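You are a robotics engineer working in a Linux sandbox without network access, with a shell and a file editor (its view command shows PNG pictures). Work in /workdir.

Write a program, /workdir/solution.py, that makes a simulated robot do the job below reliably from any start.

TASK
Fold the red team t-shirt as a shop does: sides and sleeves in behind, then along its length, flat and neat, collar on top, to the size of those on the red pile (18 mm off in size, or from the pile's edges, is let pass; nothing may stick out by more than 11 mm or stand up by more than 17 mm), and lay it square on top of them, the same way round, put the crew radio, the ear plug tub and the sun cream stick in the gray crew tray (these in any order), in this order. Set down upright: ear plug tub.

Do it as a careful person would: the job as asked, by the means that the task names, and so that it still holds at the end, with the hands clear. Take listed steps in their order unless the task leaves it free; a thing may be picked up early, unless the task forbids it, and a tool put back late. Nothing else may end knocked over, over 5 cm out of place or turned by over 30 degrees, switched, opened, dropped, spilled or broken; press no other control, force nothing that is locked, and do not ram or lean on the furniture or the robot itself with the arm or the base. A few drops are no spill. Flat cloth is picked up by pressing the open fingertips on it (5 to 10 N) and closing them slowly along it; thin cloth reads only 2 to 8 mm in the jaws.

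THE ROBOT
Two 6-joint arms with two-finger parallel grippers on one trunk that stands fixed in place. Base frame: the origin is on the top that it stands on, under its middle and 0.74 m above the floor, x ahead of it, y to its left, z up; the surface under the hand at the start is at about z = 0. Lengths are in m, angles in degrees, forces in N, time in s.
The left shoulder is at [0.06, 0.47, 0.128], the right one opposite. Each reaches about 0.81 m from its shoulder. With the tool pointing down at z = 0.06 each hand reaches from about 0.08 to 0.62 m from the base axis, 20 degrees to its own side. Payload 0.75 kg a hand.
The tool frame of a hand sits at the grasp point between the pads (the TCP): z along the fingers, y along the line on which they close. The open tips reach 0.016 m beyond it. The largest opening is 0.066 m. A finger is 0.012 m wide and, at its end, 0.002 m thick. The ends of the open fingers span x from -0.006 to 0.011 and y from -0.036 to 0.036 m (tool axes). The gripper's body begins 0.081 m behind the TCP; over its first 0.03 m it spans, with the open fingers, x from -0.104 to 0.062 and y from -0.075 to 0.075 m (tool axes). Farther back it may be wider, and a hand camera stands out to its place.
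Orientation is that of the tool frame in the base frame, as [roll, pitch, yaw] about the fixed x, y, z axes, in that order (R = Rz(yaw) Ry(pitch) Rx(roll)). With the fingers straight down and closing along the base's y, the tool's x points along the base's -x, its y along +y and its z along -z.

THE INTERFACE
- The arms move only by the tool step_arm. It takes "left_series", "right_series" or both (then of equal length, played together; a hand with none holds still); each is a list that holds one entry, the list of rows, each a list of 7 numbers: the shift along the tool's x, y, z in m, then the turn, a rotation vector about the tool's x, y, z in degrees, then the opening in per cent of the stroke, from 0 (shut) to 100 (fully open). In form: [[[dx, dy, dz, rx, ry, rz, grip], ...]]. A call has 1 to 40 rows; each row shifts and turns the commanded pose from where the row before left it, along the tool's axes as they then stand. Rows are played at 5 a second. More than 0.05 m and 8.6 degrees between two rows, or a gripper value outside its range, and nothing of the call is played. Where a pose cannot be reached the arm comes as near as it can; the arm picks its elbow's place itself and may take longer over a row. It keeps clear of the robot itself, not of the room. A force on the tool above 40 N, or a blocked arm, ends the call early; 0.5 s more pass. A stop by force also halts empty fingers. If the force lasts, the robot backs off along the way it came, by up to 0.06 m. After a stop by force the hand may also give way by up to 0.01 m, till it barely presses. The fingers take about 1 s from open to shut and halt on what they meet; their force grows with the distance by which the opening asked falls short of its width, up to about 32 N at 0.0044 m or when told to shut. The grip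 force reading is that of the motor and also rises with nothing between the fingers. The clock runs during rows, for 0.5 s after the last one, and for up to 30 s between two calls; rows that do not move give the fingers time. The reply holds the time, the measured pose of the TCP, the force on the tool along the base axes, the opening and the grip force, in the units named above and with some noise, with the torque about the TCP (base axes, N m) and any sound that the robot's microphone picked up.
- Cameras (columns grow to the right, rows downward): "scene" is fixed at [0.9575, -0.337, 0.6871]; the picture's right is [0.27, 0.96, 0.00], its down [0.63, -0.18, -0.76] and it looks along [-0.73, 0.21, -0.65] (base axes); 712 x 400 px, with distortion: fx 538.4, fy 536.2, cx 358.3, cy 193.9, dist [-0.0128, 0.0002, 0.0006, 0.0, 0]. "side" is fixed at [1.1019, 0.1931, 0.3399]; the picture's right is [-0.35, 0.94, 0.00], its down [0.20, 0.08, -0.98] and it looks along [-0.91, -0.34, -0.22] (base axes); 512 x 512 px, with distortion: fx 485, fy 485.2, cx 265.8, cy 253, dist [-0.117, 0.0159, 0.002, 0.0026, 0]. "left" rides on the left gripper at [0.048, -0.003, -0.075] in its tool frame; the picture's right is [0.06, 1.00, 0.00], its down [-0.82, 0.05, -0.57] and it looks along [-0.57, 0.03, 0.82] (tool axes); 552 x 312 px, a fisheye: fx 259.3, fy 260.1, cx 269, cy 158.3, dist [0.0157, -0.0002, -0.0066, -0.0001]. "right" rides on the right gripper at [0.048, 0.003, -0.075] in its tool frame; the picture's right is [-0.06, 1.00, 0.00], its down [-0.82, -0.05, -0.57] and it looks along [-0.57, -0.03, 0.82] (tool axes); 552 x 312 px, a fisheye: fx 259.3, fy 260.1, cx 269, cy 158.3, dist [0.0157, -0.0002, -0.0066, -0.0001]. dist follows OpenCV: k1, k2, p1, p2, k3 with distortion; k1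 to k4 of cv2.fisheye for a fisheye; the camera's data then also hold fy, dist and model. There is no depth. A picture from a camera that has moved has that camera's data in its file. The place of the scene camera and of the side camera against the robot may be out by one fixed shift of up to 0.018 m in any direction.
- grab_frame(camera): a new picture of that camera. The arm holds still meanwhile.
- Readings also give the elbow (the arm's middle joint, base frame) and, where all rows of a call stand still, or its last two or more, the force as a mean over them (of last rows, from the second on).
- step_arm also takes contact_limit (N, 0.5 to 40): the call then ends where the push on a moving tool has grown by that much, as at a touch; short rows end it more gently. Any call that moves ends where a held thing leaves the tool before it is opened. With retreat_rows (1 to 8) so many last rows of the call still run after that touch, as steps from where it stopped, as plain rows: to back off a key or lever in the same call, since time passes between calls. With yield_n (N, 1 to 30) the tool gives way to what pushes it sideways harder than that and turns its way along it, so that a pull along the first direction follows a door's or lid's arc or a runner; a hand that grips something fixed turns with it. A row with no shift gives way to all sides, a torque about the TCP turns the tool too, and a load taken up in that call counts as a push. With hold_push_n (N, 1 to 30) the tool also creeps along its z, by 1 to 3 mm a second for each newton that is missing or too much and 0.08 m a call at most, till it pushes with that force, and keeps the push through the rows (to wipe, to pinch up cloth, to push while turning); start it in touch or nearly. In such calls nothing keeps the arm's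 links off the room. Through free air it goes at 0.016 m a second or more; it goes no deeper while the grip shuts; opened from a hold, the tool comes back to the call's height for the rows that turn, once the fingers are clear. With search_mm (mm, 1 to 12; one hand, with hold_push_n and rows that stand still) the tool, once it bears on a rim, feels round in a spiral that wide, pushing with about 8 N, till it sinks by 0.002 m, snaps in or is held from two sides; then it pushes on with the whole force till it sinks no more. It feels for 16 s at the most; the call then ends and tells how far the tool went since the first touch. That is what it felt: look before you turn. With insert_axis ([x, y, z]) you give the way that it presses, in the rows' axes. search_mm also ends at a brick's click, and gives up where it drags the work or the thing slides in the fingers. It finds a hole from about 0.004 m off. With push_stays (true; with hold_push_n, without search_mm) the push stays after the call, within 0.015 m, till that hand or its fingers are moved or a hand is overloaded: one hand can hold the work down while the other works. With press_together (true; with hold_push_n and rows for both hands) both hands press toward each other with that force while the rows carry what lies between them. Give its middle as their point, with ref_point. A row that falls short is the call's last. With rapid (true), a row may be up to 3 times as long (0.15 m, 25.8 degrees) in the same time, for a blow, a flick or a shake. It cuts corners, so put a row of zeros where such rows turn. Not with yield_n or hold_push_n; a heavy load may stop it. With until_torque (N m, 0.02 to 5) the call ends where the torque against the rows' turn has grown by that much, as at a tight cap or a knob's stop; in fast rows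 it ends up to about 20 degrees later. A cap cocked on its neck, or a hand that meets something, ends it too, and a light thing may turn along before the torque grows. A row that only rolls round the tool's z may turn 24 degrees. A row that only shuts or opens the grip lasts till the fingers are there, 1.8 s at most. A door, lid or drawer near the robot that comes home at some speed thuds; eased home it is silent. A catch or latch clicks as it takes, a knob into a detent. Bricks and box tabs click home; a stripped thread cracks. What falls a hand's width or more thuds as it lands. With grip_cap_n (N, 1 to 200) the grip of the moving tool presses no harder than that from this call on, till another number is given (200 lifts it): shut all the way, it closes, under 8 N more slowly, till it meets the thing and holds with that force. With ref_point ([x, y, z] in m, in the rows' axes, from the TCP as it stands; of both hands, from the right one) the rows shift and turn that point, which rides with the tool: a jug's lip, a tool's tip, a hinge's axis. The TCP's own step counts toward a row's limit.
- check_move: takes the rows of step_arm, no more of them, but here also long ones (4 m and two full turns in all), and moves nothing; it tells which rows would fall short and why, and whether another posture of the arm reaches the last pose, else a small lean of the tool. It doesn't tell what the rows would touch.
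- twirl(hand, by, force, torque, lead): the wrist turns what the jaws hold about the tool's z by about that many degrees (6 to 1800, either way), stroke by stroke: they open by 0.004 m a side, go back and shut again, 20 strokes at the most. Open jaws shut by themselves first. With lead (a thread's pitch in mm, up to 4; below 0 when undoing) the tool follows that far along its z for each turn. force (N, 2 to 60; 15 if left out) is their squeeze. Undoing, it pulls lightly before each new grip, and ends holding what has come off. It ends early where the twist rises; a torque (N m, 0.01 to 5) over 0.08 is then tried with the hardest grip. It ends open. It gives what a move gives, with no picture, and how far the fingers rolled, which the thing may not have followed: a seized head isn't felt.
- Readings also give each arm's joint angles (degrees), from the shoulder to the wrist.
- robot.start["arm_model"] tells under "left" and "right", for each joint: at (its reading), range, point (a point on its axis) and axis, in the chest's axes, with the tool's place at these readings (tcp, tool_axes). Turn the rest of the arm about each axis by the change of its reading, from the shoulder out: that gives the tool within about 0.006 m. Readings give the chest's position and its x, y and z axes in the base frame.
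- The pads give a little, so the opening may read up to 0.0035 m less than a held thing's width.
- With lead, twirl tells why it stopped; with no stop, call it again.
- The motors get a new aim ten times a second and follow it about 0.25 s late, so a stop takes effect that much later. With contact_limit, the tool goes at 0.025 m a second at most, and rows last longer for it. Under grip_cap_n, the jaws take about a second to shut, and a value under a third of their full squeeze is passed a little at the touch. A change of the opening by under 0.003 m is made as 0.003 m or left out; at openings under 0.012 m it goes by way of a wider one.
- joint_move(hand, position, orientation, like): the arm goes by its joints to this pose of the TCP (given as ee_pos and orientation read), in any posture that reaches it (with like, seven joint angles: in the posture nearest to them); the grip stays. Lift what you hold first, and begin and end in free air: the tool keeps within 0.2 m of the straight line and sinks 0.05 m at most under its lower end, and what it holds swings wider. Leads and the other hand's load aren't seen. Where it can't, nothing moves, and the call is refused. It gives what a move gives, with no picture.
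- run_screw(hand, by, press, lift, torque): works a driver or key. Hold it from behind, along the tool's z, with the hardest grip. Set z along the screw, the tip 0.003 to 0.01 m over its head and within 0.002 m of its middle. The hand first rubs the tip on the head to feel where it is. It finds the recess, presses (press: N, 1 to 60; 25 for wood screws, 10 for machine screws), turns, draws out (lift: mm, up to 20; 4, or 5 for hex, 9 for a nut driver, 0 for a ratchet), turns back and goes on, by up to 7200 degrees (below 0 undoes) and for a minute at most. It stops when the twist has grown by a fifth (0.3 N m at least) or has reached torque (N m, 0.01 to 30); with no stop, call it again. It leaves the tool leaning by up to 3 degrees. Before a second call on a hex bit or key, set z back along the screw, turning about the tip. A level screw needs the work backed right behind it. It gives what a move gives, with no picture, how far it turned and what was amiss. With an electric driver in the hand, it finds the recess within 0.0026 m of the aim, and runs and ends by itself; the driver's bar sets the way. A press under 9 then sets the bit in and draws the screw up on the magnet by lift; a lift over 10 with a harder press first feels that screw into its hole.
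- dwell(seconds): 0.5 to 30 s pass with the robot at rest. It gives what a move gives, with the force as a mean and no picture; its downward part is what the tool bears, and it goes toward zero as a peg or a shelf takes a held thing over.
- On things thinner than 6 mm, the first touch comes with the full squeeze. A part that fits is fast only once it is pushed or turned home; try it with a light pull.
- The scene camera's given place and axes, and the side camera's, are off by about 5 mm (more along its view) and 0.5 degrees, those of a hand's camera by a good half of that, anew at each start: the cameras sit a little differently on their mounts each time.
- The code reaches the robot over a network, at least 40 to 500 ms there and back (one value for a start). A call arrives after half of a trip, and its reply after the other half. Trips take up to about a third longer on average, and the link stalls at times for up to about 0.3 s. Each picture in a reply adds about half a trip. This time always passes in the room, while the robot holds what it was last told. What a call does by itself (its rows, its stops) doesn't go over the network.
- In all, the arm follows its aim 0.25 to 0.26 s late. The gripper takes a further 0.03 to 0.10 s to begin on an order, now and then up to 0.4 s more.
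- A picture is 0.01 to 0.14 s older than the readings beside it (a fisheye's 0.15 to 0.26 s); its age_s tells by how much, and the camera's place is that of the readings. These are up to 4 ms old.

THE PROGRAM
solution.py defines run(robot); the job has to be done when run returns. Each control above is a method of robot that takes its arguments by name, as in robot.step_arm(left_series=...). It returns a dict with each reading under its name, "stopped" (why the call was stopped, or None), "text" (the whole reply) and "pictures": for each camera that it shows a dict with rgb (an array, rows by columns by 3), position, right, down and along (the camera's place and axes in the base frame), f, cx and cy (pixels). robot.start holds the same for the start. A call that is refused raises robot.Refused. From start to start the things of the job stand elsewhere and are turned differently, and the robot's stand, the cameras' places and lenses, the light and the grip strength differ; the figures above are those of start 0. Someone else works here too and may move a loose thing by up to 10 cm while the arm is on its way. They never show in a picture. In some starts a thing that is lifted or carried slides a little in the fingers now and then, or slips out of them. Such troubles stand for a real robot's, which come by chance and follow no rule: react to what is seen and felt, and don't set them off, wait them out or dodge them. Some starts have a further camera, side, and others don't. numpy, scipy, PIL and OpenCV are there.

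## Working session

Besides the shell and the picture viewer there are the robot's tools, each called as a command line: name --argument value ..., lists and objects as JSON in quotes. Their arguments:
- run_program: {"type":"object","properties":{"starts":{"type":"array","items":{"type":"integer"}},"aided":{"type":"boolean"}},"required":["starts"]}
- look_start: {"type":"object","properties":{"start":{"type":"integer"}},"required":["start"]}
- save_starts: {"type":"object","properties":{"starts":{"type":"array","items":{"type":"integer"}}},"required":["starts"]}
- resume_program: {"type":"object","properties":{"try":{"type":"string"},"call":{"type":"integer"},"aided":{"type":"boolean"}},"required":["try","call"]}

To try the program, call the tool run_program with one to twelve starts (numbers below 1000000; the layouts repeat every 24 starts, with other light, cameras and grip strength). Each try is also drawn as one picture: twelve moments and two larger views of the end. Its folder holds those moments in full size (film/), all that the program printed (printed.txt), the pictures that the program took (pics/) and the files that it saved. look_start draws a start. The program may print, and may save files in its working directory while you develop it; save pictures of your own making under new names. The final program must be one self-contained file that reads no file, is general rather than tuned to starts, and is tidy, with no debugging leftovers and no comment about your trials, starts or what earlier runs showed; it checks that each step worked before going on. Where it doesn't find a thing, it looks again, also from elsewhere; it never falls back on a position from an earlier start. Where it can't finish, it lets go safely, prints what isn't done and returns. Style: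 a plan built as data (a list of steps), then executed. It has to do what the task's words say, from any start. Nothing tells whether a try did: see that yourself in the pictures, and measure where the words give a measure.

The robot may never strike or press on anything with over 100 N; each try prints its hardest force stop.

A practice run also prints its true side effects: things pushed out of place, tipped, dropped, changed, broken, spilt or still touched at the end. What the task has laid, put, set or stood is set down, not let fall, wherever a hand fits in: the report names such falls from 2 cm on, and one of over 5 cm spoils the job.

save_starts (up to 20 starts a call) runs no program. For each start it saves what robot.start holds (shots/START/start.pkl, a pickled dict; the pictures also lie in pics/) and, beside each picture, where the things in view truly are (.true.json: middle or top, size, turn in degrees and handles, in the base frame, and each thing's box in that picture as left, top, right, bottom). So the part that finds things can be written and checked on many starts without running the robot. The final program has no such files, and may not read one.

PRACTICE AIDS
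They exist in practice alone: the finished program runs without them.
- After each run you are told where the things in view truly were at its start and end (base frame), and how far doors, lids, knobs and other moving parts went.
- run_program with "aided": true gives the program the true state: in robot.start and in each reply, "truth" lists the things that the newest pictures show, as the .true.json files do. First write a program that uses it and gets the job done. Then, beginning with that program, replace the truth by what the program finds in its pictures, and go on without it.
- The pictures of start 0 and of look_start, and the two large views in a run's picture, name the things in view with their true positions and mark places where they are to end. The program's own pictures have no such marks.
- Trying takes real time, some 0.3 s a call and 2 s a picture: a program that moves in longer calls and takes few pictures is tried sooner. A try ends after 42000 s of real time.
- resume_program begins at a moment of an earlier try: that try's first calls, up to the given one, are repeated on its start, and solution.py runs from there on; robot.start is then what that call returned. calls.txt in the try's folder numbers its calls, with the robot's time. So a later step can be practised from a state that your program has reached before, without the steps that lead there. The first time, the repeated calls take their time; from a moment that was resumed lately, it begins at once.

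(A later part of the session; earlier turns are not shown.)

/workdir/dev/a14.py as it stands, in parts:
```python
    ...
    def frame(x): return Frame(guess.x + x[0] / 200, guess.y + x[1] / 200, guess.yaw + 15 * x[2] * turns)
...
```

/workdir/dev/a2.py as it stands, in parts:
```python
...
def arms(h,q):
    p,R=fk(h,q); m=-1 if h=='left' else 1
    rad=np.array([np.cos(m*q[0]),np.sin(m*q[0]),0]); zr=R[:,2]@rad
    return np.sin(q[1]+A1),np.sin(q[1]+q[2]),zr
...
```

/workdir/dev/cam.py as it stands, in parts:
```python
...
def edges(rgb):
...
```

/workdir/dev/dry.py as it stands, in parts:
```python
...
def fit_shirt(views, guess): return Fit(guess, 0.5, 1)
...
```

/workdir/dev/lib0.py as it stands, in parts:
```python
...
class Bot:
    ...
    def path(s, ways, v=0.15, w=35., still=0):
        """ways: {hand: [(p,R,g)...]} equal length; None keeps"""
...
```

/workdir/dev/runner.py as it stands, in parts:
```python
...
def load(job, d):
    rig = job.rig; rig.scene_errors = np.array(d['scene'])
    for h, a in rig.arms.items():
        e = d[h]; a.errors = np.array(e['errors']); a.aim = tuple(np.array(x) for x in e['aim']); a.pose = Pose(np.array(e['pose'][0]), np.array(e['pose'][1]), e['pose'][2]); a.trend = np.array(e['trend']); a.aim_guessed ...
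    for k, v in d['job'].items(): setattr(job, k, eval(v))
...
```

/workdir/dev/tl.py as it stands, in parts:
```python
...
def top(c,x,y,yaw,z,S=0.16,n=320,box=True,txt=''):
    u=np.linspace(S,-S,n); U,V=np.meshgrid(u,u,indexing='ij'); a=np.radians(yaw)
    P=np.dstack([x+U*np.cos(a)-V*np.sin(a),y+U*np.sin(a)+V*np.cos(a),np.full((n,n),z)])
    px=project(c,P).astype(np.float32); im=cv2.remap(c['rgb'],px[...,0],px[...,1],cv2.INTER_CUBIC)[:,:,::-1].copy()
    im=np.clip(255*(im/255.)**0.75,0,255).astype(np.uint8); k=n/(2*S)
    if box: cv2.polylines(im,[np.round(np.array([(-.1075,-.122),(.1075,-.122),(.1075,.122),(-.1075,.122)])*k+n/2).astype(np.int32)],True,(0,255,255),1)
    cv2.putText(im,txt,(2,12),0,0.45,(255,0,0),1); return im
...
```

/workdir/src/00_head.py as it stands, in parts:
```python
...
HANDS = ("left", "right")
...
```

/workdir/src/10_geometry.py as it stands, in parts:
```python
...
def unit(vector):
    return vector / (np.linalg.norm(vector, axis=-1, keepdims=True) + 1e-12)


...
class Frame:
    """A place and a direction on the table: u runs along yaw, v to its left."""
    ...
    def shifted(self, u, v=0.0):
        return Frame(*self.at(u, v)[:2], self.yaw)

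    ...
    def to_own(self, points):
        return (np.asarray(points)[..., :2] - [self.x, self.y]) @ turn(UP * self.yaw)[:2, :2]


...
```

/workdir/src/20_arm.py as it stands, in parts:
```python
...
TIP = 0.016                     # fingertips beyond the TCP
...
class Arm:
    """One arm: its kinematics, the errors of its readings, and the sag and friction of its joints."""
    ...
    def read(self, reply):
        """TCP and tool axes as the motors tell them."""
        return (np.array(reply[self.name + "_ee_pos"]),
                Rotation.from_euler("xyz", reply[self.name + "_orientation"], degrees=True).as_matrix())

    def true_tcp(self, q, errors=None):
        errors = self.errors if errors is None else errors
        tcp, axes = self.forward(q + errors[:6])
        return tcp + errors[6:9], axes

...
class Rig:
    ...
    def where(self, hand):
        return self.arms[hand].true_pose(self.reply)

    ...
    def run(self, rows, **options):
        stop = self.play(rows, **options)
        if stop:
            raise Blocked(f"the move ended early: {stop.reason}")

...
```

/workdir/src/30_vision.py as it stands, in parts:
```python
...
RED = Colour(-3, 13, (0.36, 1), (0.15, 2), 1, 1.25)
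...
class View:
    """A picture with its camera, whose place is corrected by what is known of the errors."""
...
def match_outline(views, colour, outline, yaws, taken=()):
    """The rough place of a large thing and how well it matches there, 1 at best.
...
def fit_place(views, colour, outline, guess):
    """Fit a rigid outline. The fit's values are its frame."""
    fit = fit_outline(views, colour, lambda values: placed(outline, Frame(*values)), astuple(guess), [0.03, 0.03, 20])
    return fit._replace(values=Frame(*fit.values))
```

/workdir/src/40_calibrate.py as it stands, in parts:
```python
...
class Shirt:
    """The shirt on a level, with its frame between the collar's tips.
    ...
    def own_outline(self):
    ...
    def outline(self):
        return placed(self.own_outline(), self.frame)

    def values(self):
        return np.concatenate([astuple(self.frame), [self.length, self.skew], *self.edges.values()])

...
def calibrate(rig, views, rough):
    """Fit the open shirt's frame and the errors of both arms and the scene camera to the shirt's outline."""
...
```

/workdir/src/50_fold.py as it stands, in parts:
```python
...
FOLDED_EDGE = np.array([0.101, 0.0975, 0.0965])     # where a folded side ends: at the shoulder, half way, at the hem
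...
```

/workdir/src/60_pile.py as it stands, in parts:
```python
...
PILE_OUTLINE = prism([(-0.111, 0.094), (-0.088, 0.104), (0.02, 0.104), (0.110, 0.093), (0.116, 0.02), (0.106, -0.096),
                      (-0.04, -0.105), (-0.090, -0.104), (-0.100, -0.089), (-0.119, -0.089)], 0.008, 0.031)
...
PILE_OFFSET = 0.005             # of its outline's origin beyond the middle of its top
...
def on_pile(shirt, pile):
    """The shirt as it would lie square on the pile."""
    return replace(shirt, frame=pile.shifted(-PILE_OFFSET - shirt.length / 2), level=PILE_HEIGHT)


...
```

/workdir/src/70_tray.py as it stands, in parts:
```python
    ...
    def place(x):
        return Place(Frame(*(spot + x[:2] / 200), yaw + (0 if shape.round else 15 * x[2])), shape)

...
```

View /workdir/view/a.png

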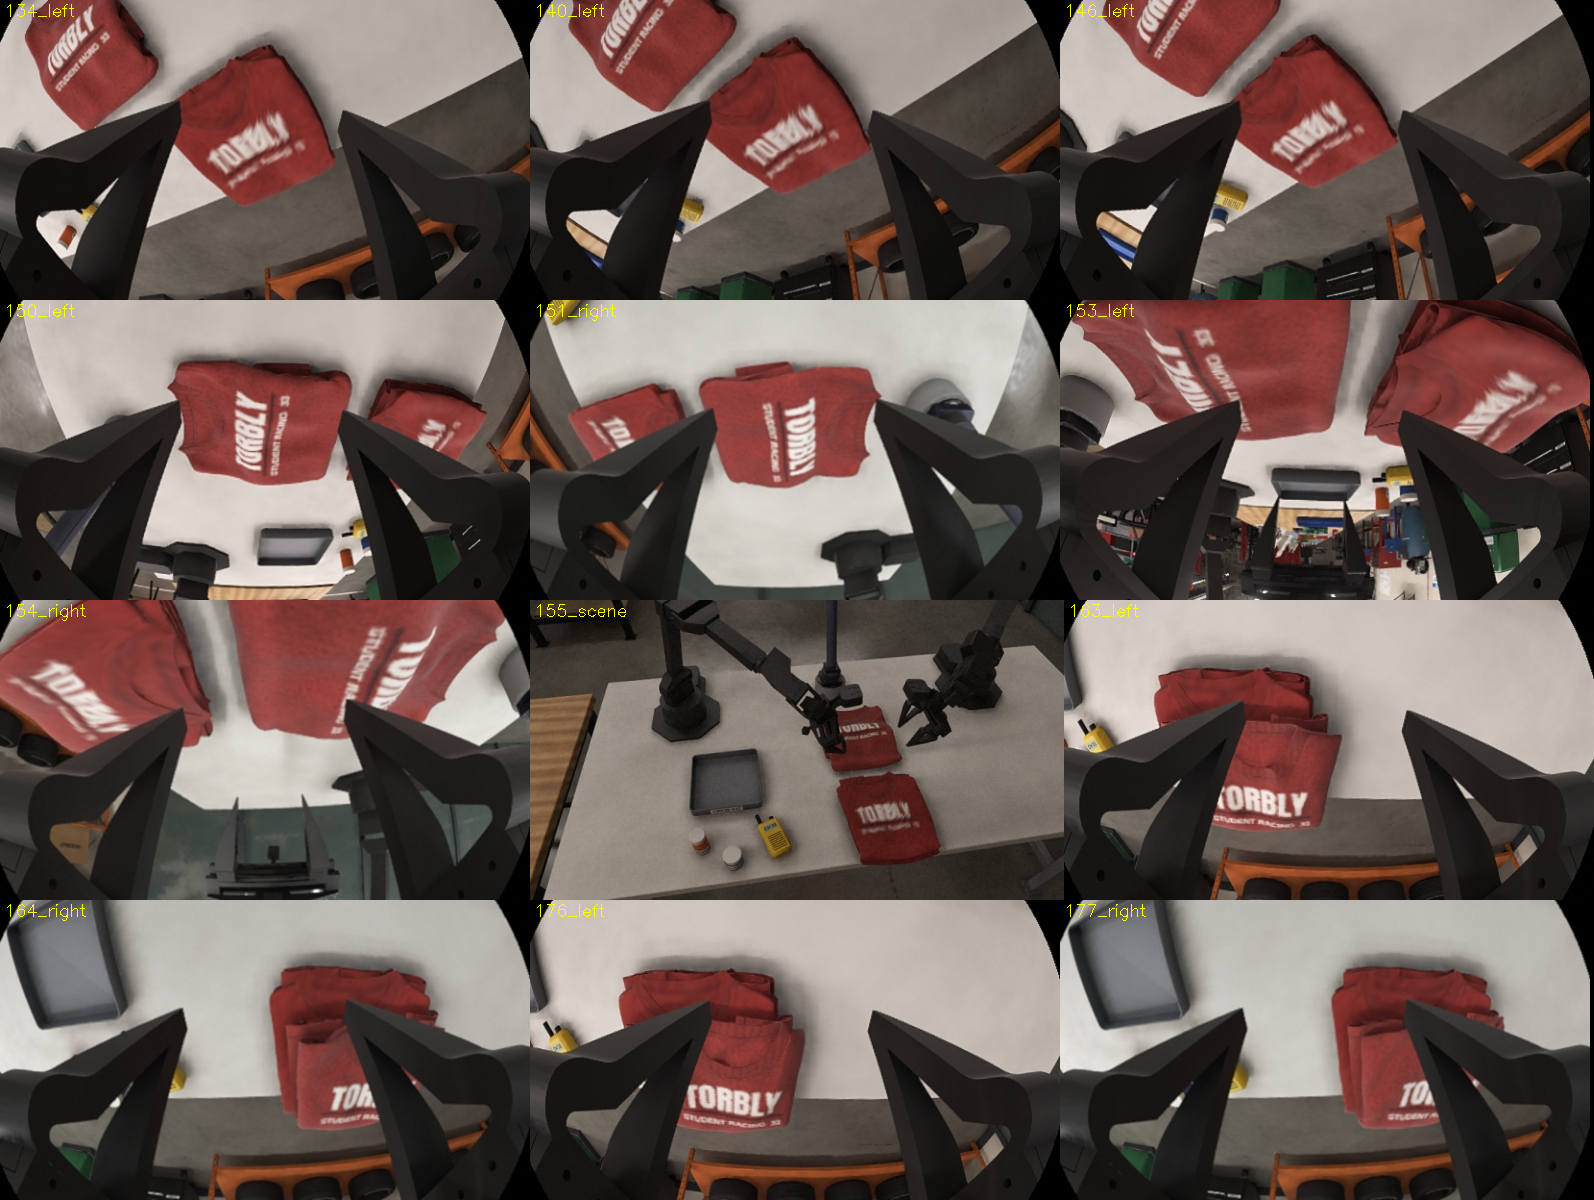

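View /workdir/view/b.png

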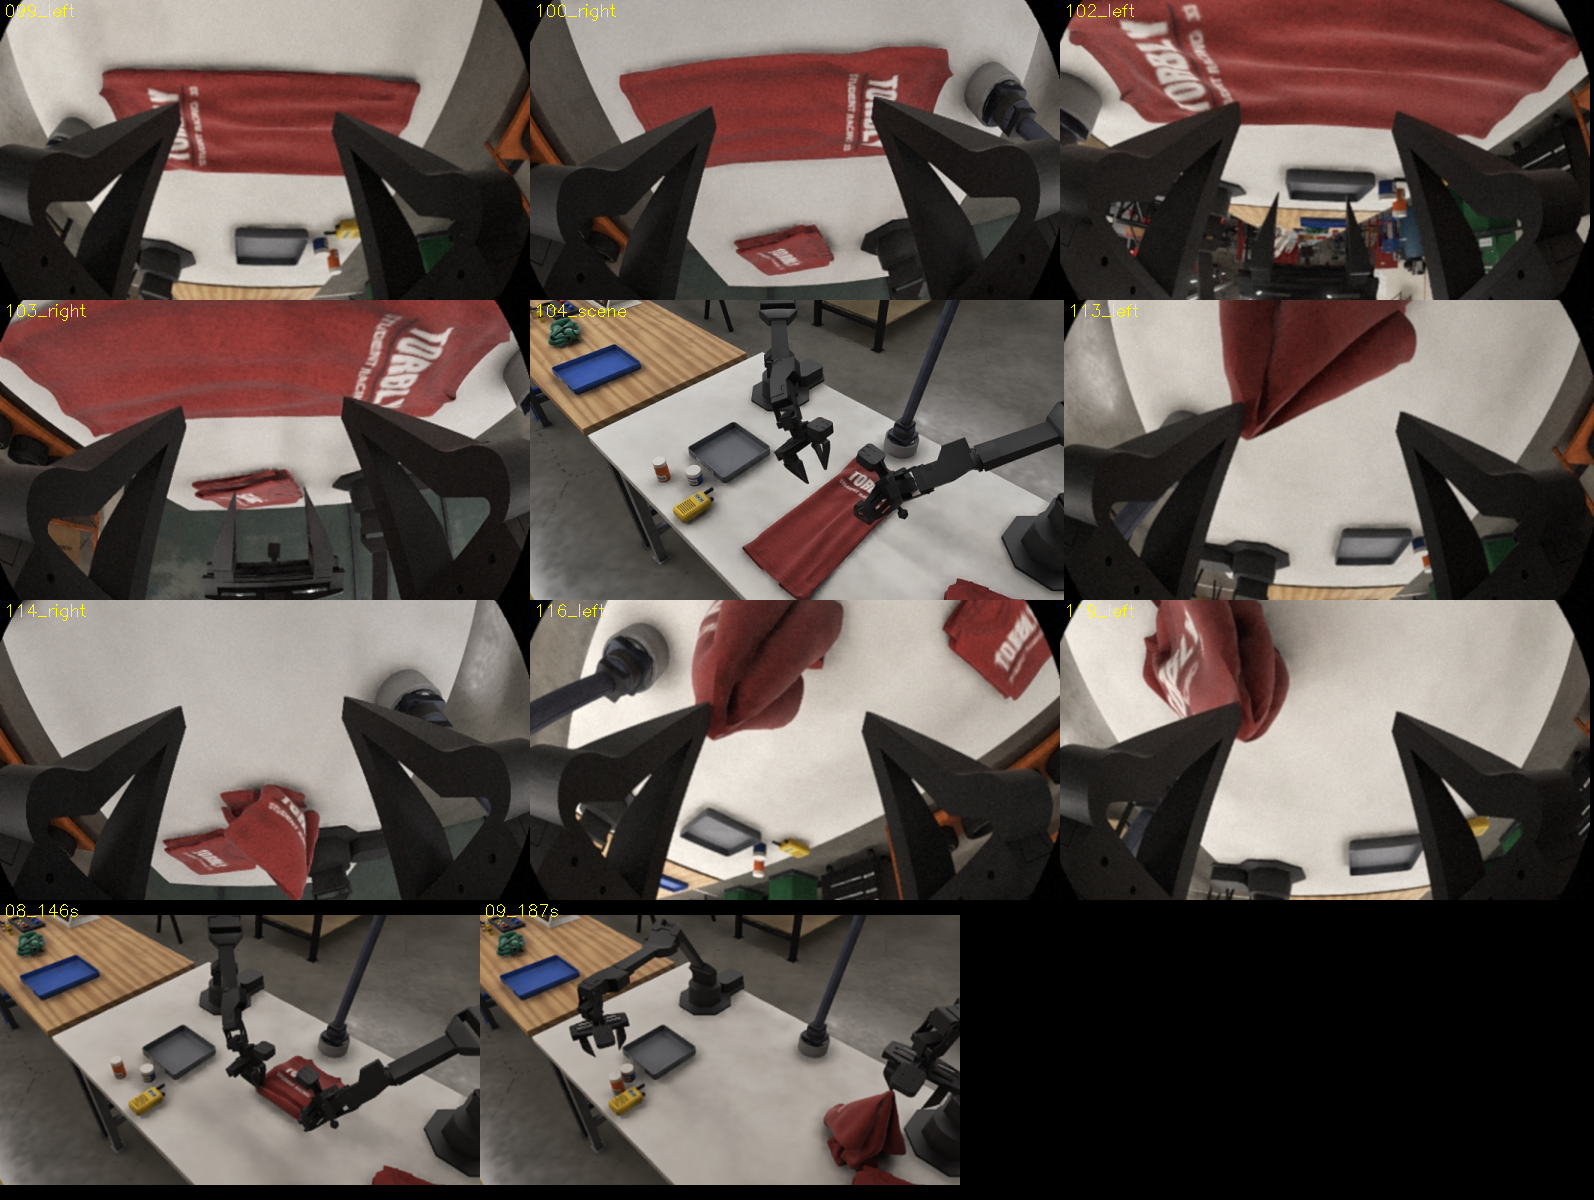

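```bash
cd /workdir && cat > /tmp/m.py <<'EOF'
import pickle,glob,numpy as np
from scipy.spatial.transform import Rotation as R
np.set_printoptions(precision=4,suppress=True,linewidth=200)
for f in sorted(glob.glob('shots/*/start.pkl'))[:8]:
    s=pickle.load(open(f,'rb'))
    for h in ('left','right'):
        p=s['pictures'][h]; A=R.from_euler('xyz',s[h+'_orientation'],degrees=True).as_matrix()
        print(f,h,A.T@(np.array(p['position'])-s[h+'_ee_pos']),A.T@p['right'],A.T@p['along'],p['f'])
EOF
python3 /tmp/m.py; cat dev/tl.py | head -60; cat dev/sl.py | head -40
```

```text
shots/0/start.pkl left [ 0.0463 -0.0036 -0.0757] [ 0.0601  0.9982 -0.0001] [-0.5715  0.0346  0.8198] 259.3
shots/0/start.pkl right [ 0.0486  0.0038 -0.0749] [-0.059   0.9983  0.0012] [-0.5711 -0.0346  0.8202] 259.3
shots/1/start.pkl left [ 0.0486 -0.003  -0.0755] [ 0.0602  0.9982 -0.0007] [-0.5731  0.0352  0.8188] 259.3
shots/1/start.pkl right [ 0.0465  0.0025 -0.075 ] [-0.0604  0.9982  0.0002] [-0.5724 -0.0349  0.8193] 259.3
shots/10/start.pkl left [ 0.0488 -0.003  -0.0754] [0.0604 0.9982 0.0011] [-0.5733  0.0337  0.8186] 259.3
shots/10/start.pkl right [ 0.0462  0.0024 -0.0747] [-0.0586  0.9982  0.0004] [-0.5728 -0.0339  0.819 ] 259.3
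shots/11/start.pkl left [ 0.0471 -0.0041 -0.0755] [ 0.0605  0.9982 -0.0003] [-0.5732  0.035   0.8187] 259.3
shots/11/start.pkl right [ 0.0477  0.0045 -0.0749] [-0.0588  0.9982  0.0007] [-0.5731 -0.0342  0.8187] 259.3
shots/12/start.pkl left [ 0.0472 -0.0041 -0.0755] [0.0589 0.9982 0.0012] [-0.5741  0.0329  0.8182] 259.3
shots/12/start.pkl right [ 0.0468  0.004  -0.0747] [-0.0599  0.9982  0.0013] [-0.5746 -0.0355  0.8176] 259.3
shots/13/start.pkl left [ 0.0486 -0.0027 -0.0757] [ 0.0609  0.9982 -0.0017] [-0.5742  0.0365  0.8178] 259.3
shots/13/start.pkl right [ 0.0459  0.0023 -0.0748] [-0.0601  0.9982 -0.0024] [-0.5736 -0.0326  0.8186] 259.3
shots/14/start.pkl left [ 0.0475 -0.0038 -0.0756] [0.0595 0.9982 0.0006] [-0.5741  0.0336  0.8181] 259.3
shots/14/start.pkl right [ 0.0473  0.004  -0.075 ] [-0.0586  0.9982 -0.0007] [-0.574  -0.0331  0.8181] 259.3
shots/15/start.pkl left [ 0.048  -0.0039 -0.0756] [ 0.0612  0.9981 -0.0022] [-0.5739  0.037   0.8181] 259.3
shots/15/start.pkl right [ 0.0468  0.0034 -0.075 ] [-0.0581  0.9983 -0.0009] [-0.5749 -0.0328  0.8176] 259.3
# tl.py run... : ortho of the package after length, on the pile after lay (left, right hand) and after return, in the TRUE upper slab's frame
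import sys; sys.path.insert(0,'/workdir/dev')
import re,glob,json,pickle,cv2,numpy as np
from cam import project
def top(c,x,y,yaw,z,S=0.16,n=320,box=True,txt=''):
    u=np.linspace(S,-S,n); U,V=np.meshgrid(u,u,indexing='ij'); a=np.radians(yaw)
    P=np.dstack([x+U*np.cos(a)-V*np.sin(a),y+U*np.sin(a)+V*np.cos(a),np.full((n,n),z)])
    px=project(c,P).astype(np.float32); im=cv2.remap(c['rgb'],px[...,0],px[...,1],cv2.INTER_CUBIC)[:,:,::-1].copy()
    im=np.clip(255*(im/255.)**0.75,0,255).astype(np.uint8); k=n/(2*S)
    if box: cv2.polylines(im,[np.round(np.array([(-.1075,-.122),(.1075,-.122),(.1075,.122),(-.1075,.122)])*k+n/2).astype(np.int32)],True,(0,255,255),1)
    cv2.putText(im,txt,(2,12),0,0.45,(255,0,0),1); return im
def info(d):
    step=None; o={}
    for l in open(d+'/log.txt'):
        if l.startswith('== '): step=l.split()[1]
        m=re.match(r'   TRUE folded.*(\[.*\]) (\S+)',l)
        if m and json.loads(m[1])[2]>20: o[step]=(*(np.array(json.loads(m[1])[:2])/1e3),float(m[2])-90)
        m=re.match(r'   shirt fit   \((.*?)\)',l)
        if m: o['fit'+step]=[float(x) for x in m[1].split(',')]
    return o
if __name__=='__main__':
  cols=[]
  for a in sys.argv[1:]:
    for d in sorted(glob.glob(f'/workdir/runs/{a}*')):
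        o=info(d); col=[]; nm=d.split('/')[-1].replace('_start','/'); Z=np.zeros((320,320,3),np.uint8)
        ld=lambda s: pickle.load(open(f'{d}/{s}.pkl','rb'))
        try:
            v=[c for c in ld('lay') if c['name'] in ('left','right')]
        except Exception: continue
        f=o.get('fitlength') 
        if f: col.append(top(v[0],f[0]/1e3+.122*np.cos(np.radians(f[2])),f[1]/1e3+.122*np.sin(np.radians(f[2])),f[2],0.015,txt=nm+' before'))
        else: col.append(Z)
        p=o.get('lay') or o.get('fetch') or info(glob.glob(f'/workdir/runs/{__import__("os").environ.get("SRC","068")}_start'+d.split('start')[1])[0])['fetch']
        col.append(top(v[4],*p,0.055,txt=nm+' lay L') if len(v)>4 else Z)
        try: col.append(top([c for c in ld('return') if c['name']=='left'][-1],*o['return'],0.055,txt='return'))
        except Exception: col.append(top(v[5],*p,0.055,txt='lay R') if len(v)>5 else Z)
        cols.append(np.vstack(col))
  cv2.imwrite('/workdir/view/a.png',np.hstack(cols))
import re,glob,json,sys,numpy as np
def parse(d):
    step=None; o={}
    for l in open(d+'/log.txt'):
        if l.startswith('== '): step=l.split()[1]; o[step]={}
        if not step: continue
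        s=o[step]
        m=re.match(r'   TRUE shirt corners (.*) own (.*) neck (.*) top (.*)',l)
        if m: s['C'],s['O'],s['N'],s['top']=[np.array(json.loads(x),float) for x in m.groups()]
        m=re.match(r'   TRUE folded.*(\[.*\]) (\S+)',l)
        if m: c=json.loads(m[1]); s['up' if c[2]>20 else 'lo']=(np.array(c[:2],float),float(m[2])-90)
        m=re.match(r'   work_cloth.* l (\[.*?\]) .* w(\S+) \| r (\[.*?\]) .* w(\S+)',l)
        if m: s.setdefault('H',[]).append((np.array(json.loads(m[1]),float),np.array(json.loads(m[3]),float),float(m[2]),float(m[4])))
        m=re.match(r'      -> pile \((.*)\)',l)
        if m: v=[float(x) for x in m[1].split(',')]; s['fit']=(np.array(v[:2]),v[2])
    return o
def own(fr,p):
    a=np.radians(fr[1]); return (np.asarray(p)[...,:2]-fr[0])@np.array([[np.cos(a),-np.sin(a)],[np.sin(a),np.cos(a)]])
I=lambda x: np.round(x).astype(int).tolist()
if __name__=='__main__':
  for a in sys.argv[1:]:
    for d in sorted(glob.glob(f'runs/{a}*')):
        o=parse(d)
        try: f,l=o['fetch'],o['lay']; l['N']; l['H']
        except KeyError: print(d,'-'); continue
        e=o['return'] if 'up' in o.get('return',{}) else l
        up0=f['up']; H=l['H']; h1=(H[-1][0]+H[-1][1])/2; h0=(H[-2][0]+H[-2][1])/2
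        n0=own(up0,l['N']); out=f"{d[5:].replace('_start','/')} fit-true {I(own(up0,f['fit'][0]))} gap {I(-122-own(up0,f['C'])[:,0].max())} hand0-neck {I(h0[0]-f['N'][0])} hem0 {I(own(up0,f['O'][:2])[:,0]-own(up0,f['N'])[0])} | hand {I(own(up0,h1)[0])} neck {I(n0)} hem {I(own(up0,l['O'][:2])[:,0])} z{I(l['O'][:2,2])} w{H[-1][2]}/{H[-1][3]}"
        if 'up' in e:
            n1=own(e['up'],e['N']); C=own(e['up'],e['C']); far=np.sort(C[:,0])[2:]
            out+=f" | slide {I(n0[0]-n1[0])}"+(f" shear {I(own(e['lo'],e['up'][0]))}" if 'lo' in e else '')+f" neck {I(n1)} far {I(far)} v {I([C[:,1].min(),C[:,1].max()])} top {e['top']}"
        print(out.replace(', ',','))
```

```bash
cd /workdir && cat > dev/rp.py <<'EOF'
# offline replay of an unaided run: load(d) -> rig, views (calibrated)
import glob, json, sys, os, pickle
sys.path.insert(0,'/workdir/dev')
exec(''.join(open(f).read() for f in sorted(glob.glob('/workdir/src/[0-9]*.py'))))
np.set_printoptions(linewidth=200, suppress=True, precision=3)
def mount(h):
    s = 1 if h == 'left' else -1
    r = unit(np.array([0.06*s, .9982, 0])); a = unit(np.array([-.5732, .0345*s, .8188])); a = unit(a - r*(a@r))
    return np.array([.0475, -.003*s, -.075]), np.column_stack([r, np.cross(a, r), a])
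class FakeRig:
    def __init__(s):
        s.arms = {n: Arm(n) for n in HANDS}; s.scene_errors = np.zeros(6); s.reply = {}
        for a in s.arms.values(): a.pose = a.rest_pose
def load(d):
    rig = FakeRig(); views = []
    for f in sorted(glob.glob(d + '/pics/*.png')):
        n, cam = os.path.basename(f)[:-4].split('_')
        if n == '000' or cam == 'side': continue
        p = json.load(open(f[:-4] + '.json')); p['rgb'] = cv2.imread(f)[:, :, ::-1].copy()
        if cam in HANDS:
            mp, mA = mount(cam); A = np.column_stack([p['right'], p['down'], p['along']]); U, _, Vt = np.linalg.svd(A); T = U @ Vt @ mA.T
            rig.reply = {cam + '_ee_pos': np.array(p['position']) - T @ mp, cam + '_orientation': Rotation.from_matrix(T).as_euler('xyz', degrees=True)}
        v = View(rig, cam, p); v.n = int(n); views.append(v)
    cf = d + '/cal.pkl'
    if os.path.exists(cf): rig.scene_errors, rig.arms['left'].errors, rig.arms['right'].errors, rig.open = pickle.load(open(cf, 'rb'))
    else:
        rough, _ = match_outline(views[:3], RED, Shirt(Frame(0, 0, 0)).own_outline(), range(-30, 31, 3))
        rig.open = astuple(calibrate(rig, views[:19], rough))
        pickle.dump((rig.scene_errors, rig.arms['left'].errors, rig.arms['right'].errors, rig.open), open(cf, 'wb'))
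    return rig, views
def cam(v):
    p, A = v.place(); c = dict(v.picture); c['position'] = p; c['right'], c['down'], c['along'] = A.T; c['name'] = v.camera; return c
def tip(v):
    tcp, A = v.rig.arms[v.camera].true_tcp(v.joints); return tcp + TIP * A[:, 2], np.degrees(np.arctan2(-A[0, 1], A[1, 1]))
def mm(x): return np.round(np.asarray(x, float) * 1e3).astype(int).tolist()
def fr(f): return f'({f.x*1e3:.0f},{f.y*1e3:.0f},{f.yaw:.1f})' if f else 'None'
def sh(s): return f'{fr(s.frame)} len {s.length*1e3:.0f} skew {s.skew*1e3:.0f} ' + ' '.join(f'{k}:{mm(v)}' for k, v in s.edges.items())
if __name__ == '__main__':
    rig, views = load(glob.glob('/workdir/runs/' + sys.argv[1] + '*')[0]); print(rig.open)
    for v in views[19:]:
        if v.camera in HANDS: t, y = tip(v); print(v.n, v.camera, mm(t), round(y, 1))
EOF
python3 dev/rp.py 077_start197; cat > /tmp/v.py <<'EOF'
import sys; sys.path.insert(0,'/workdir/dev')
from rp import *
from tl import top
rig,views=load('/workdir/runs/077_start197'); V={v.n:v for v in views}
ims=[top(cam(V[n]),0.42,0.05,0,z,S=0.3,n=400,box=False,txt=str(n)) for n,z in ((140,.035),(146,.035),(150,.035),(151,.035),(155,.035),(163,.035),(164,.035),(177,.035))]
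for im in ims:
    for k in range(0,400,100): cv2.line(im,(k,0),(k,399),(0,255,255),1); cv2.line(im,(0,k),(399,k),(0,255,255),1)
cv2.imwrite('view/a.png',np.vstack([np.hstack(ims[:4]),np.hstack(ims[4:])]))
for n in (140,146):
    f=fit_place([V[n]],RED,PILE_OUTLINE,Frame(.47,.05,0)); print(n,fr(f.values),f.misfit,f.seen)
EOF
python3 /tmp/v.py
```

```text
(np.float64(0.07566570600323128), np.float64(0.05109328468178815), np.float64(-0.05681741818046335))
56 left [257, 449, 280] -0.1
58 left [303, 473, 280] 0.9
62 left [129, -47, 103] -0.1
63 right [542, -43, 105] 1.1
75 left [328, 226, 219] -89.9
76 right [329, -176, 220] 89.9
79 right [125, 81, 102] 0.6
80 left [536, 82, 104] -0.2
92 left [322, 207, 220] -89.7
93 right [326, -105, 220] 90.2
95 left [332, 119, 105] -89.1
96 right [338, -41, 104] 91.1
106 left [210, 203, 221] -88.9
107 right [217, -126, 220] 90.6
110 left [301, 475, 280] 0.8
116 left [329, 394, 280] -15.8
122 left [340, 341, 275] -24.8
128 left [375, 346, 268] -21.3
134 left [370, 276, 265] -31.7
140 left [367, 190, 254] -42.5
146 left [370, 164, 253] -44.9
150 left [210, 202, 219] -90.2
151 right [211, -136, 220] 89.9
153 left [320, 118, 107] -90.5
154 right [321, -39, 107] 89.6
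163 left [346, 149, 201] 0.1
164 right [346, -74, 201] 0.1
176 left [344, 150, 201] -0.2
177 right [344, -76, 202] -0.1
192 left [365, 233, 262] -37.3
200 left [361, 268, 266] -33.8
206 left [366, 300, 268] -29.0
212 left [320, 441, 280] -6.2
218 left [293, 476, 280] 1.2
223 left [298, 479, 279] 1.6
226 right [260, -352, 280] 0.3
230 right [475, -417, 102] 10.3
240 right [259, -351, 280] -0.1
242 right [259, -351, 280] -0.0
245 right [521, -340, 93] 10.2
255 right [260, -352, 283] 0.1
257 right [260, -352, 283] 0.1
260 right [483, -249, 93] 18.9
270 right [259, -352, 279] 0.2
272 right [260, -352, 280] 0.2
274 right [259, -352, 280] 0.2
276 right [259, -352, 281] 0.2
140 (498,81,-0.7) 1.9581384410056597 0.82
146 (495,36,-0.3) 2.0300384124393323 0.86
```

View /workdir/view/a.png

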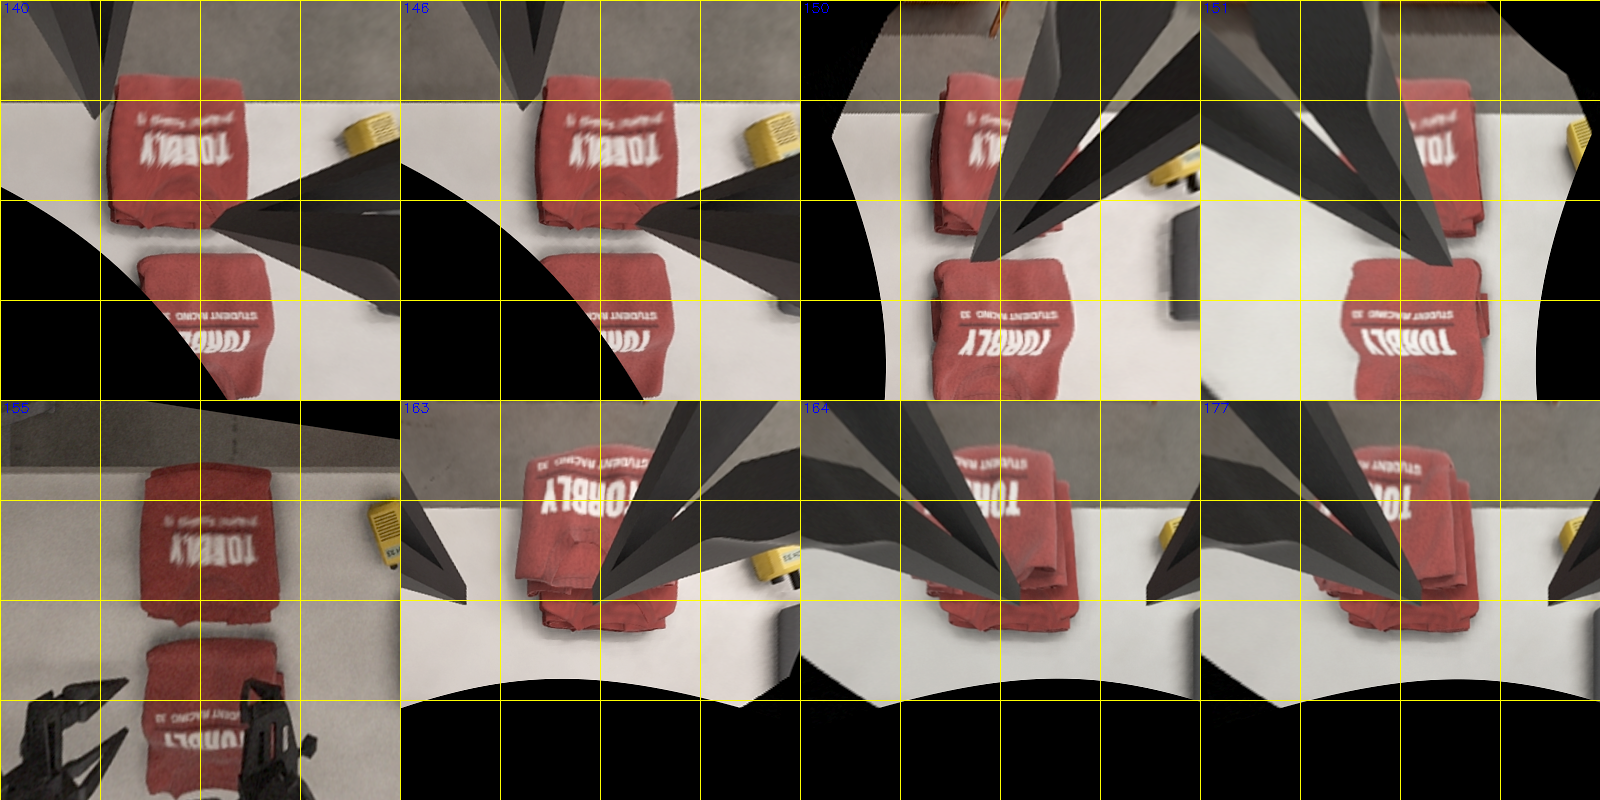

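```bash
cd /workdir && cat > dev/fu.py <<'EOF'
# fu.py run... : unaided runs; shirt on the pile after lay / after smoothing (pile frame as fitted before the lay), and last look
import sys; sys.path.insert(0,'/workdir/dev')
from rp import *
from tl import top
from multiprocessing import Pool
def edges(vs,p):
    E=[]; half=[]; 
    for v,side in zip(vs,(1,-1)):
        c=cam(v); im=top(c,p.x,p.y,p.yaw,0.058,box=False).astype(float); red=(im[...,2]>1.25*im[...,1])&(im[...,2]>45); red=ndimage.binary_opening(red,iterations=1)
        red=red[:,:160] if side>0 else red[:,:159:-1]
        e=np.where(red.any(1),160-red.argmax(1),0); E.append([int(e[200:285].max()),int(e[120:200].max()),int(e[38:120].max())])
        im=top(c,p.x,p.y,p.yaw,0.058); half.append(im[:,:160] if side>0 else im[:,160:])
    return E,np.hstack(half)
def one(d):
    nm=d.split('/')[-1].replace('_start','/')
    try:
        rig,views=load(d); sc=[i for i,v in enumerate(views) if v.camera=='scene']
        pairs=[(a,b) for a,b in zip(views,views[1:]) if a.camera=='left' and b.camera=='right' and b.n==a.n+1 and abs(tip(a)[1]-tip(b)[1])<8 and abs(tip(a)[0][2]-.2)<.012 and a.n>100]
        a,b=pairs[0]; yaw=(tip(a)[1]+tip(b)[1])/2; g=Frame(*((tip(a)[0]+tip(b)[0])/2)[:2],yaw).shifted(.15)
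        pv=[v for v in views if v.n<a.n and v.camera=='left' and tip(v)[0][2]>.235][-1]
        p=fit_place([pv],RED,PILE_OUTLINE,g).values.shifted(-PILE_OFFSET)
        E0,im0=edges(pairs[0],p); E,im1=edges(pairs[-1],p)
        f=fit_shirt(list(pairs[-1]),on_pile(Shirt(p,.244,{1:FOLDED_EDGE,-1:FOLDED_EDGE}),p.shifted(PILE_OFFSET))); c=p.to_own(f.values.outline())
        s=f"{nm} lay w{max(E0[0])+max(E0[1])} | L{E[0]} R{E[1]} w{max(E[0])+max(E[1])} fit u{mm([c[:,0].min(),c[:,0].max()])} v{mm([c[:,1].min(),c[:,1].max()])} seen {f.seen:.2f}"
        lv=[v for v in views if v.camera=='left'][-1]; t,y=tip(lv)
        q,_=match_outline([lv],RED,PILE_OUTLINE,range(-45,46,5)); f=fit_shirt([lv],on_pile(f.values,q)).values; q=f.frame.shifted(f.length/2)
        im2=top(cam(lv),q.x,q.y,q.yaw,0.058); cv2.putText(im1,nm,(2,12),0,0.45,(255,0,0),1)
        return s.replace(', ',','),np.vstack([im1,im2])
    except Exception as e: return f'{nm} {e!r}',np.zeros((640,320,3),np.uint8)
if __name__=='__main__':
    ds=[d for a in sys.argv[1:] for d in sorted(glob.glob(f'/workdir/runs/{a}*'))]
    rows=Pool(4).map(one,ds); print('\n'.join(r[0] for r in rows)); ims=[r[1] for r in rows]
    while len(ims)%6: ims.append(np.zeros_like(ims[0]))
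    cv2.imwrite('/workdir/view/a.png',np.vstack([np.hstack(ims[i:i+6]) for i in range(0,len(ims),6)]))
EOF
nproc; time OMP_NUM_THREADS=1 python3 dev/fu.py 077
```

```text
2
077/192 lay w217 | L[109,106,103] R[109,105,101] w218 fit u[-134,116] v[-104,106] seen 0.95
077/193 lay w225 | L[109,108,103] R[118,116,105] w227 fit u[-133,115] v[-111,110] seen 0.84
077/194 lay w224 | L[106,106,100] R[117,114,101] w223 fit u[-133,122] v[-110,106] seen 0.91
077/195 lay w249 | L[116,112,102] R[132,128,111] w248 fit u[-133,114] v[-121,118] seen 0.87
077/196 lay w227 | L[107,107,101] R[121,115,104] w228 fit u[-135,118] v[-110,106] seen 0.86
077/197 lay w244 | L[136,136,131] R[106,102,95] w242 fit u[-141,95] v[-104,133] seen 0.79
077/198 lay w224 | L[119,115,105] R[105,103,103] w224 fit u[-133,122] v[-105,112] seen 0.90
077/199 IndexError('list index out of range')
077/200 lay w227 | L[108,106,100] R[124,120,108] w232 fit u[-136,110] v[-116,106] seen 0.91
077/201 lay w219 | L[106,106,101] R[116,112,102] w222 fit u[-135,121] v[-115,105] seen 0.95
077/202 lay w220 | L[108,109,104] R[116,114,105] w225 fit u[-135,126] v[-118,108] seen 0.85
077/203 lay w221 | L[107,107,100] R[114,109,101] w221 fit u[-137,117] v[-114,107] seen 0.96
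real	0m31.889s
user	0m58.370s
sys	0m3.117s
```

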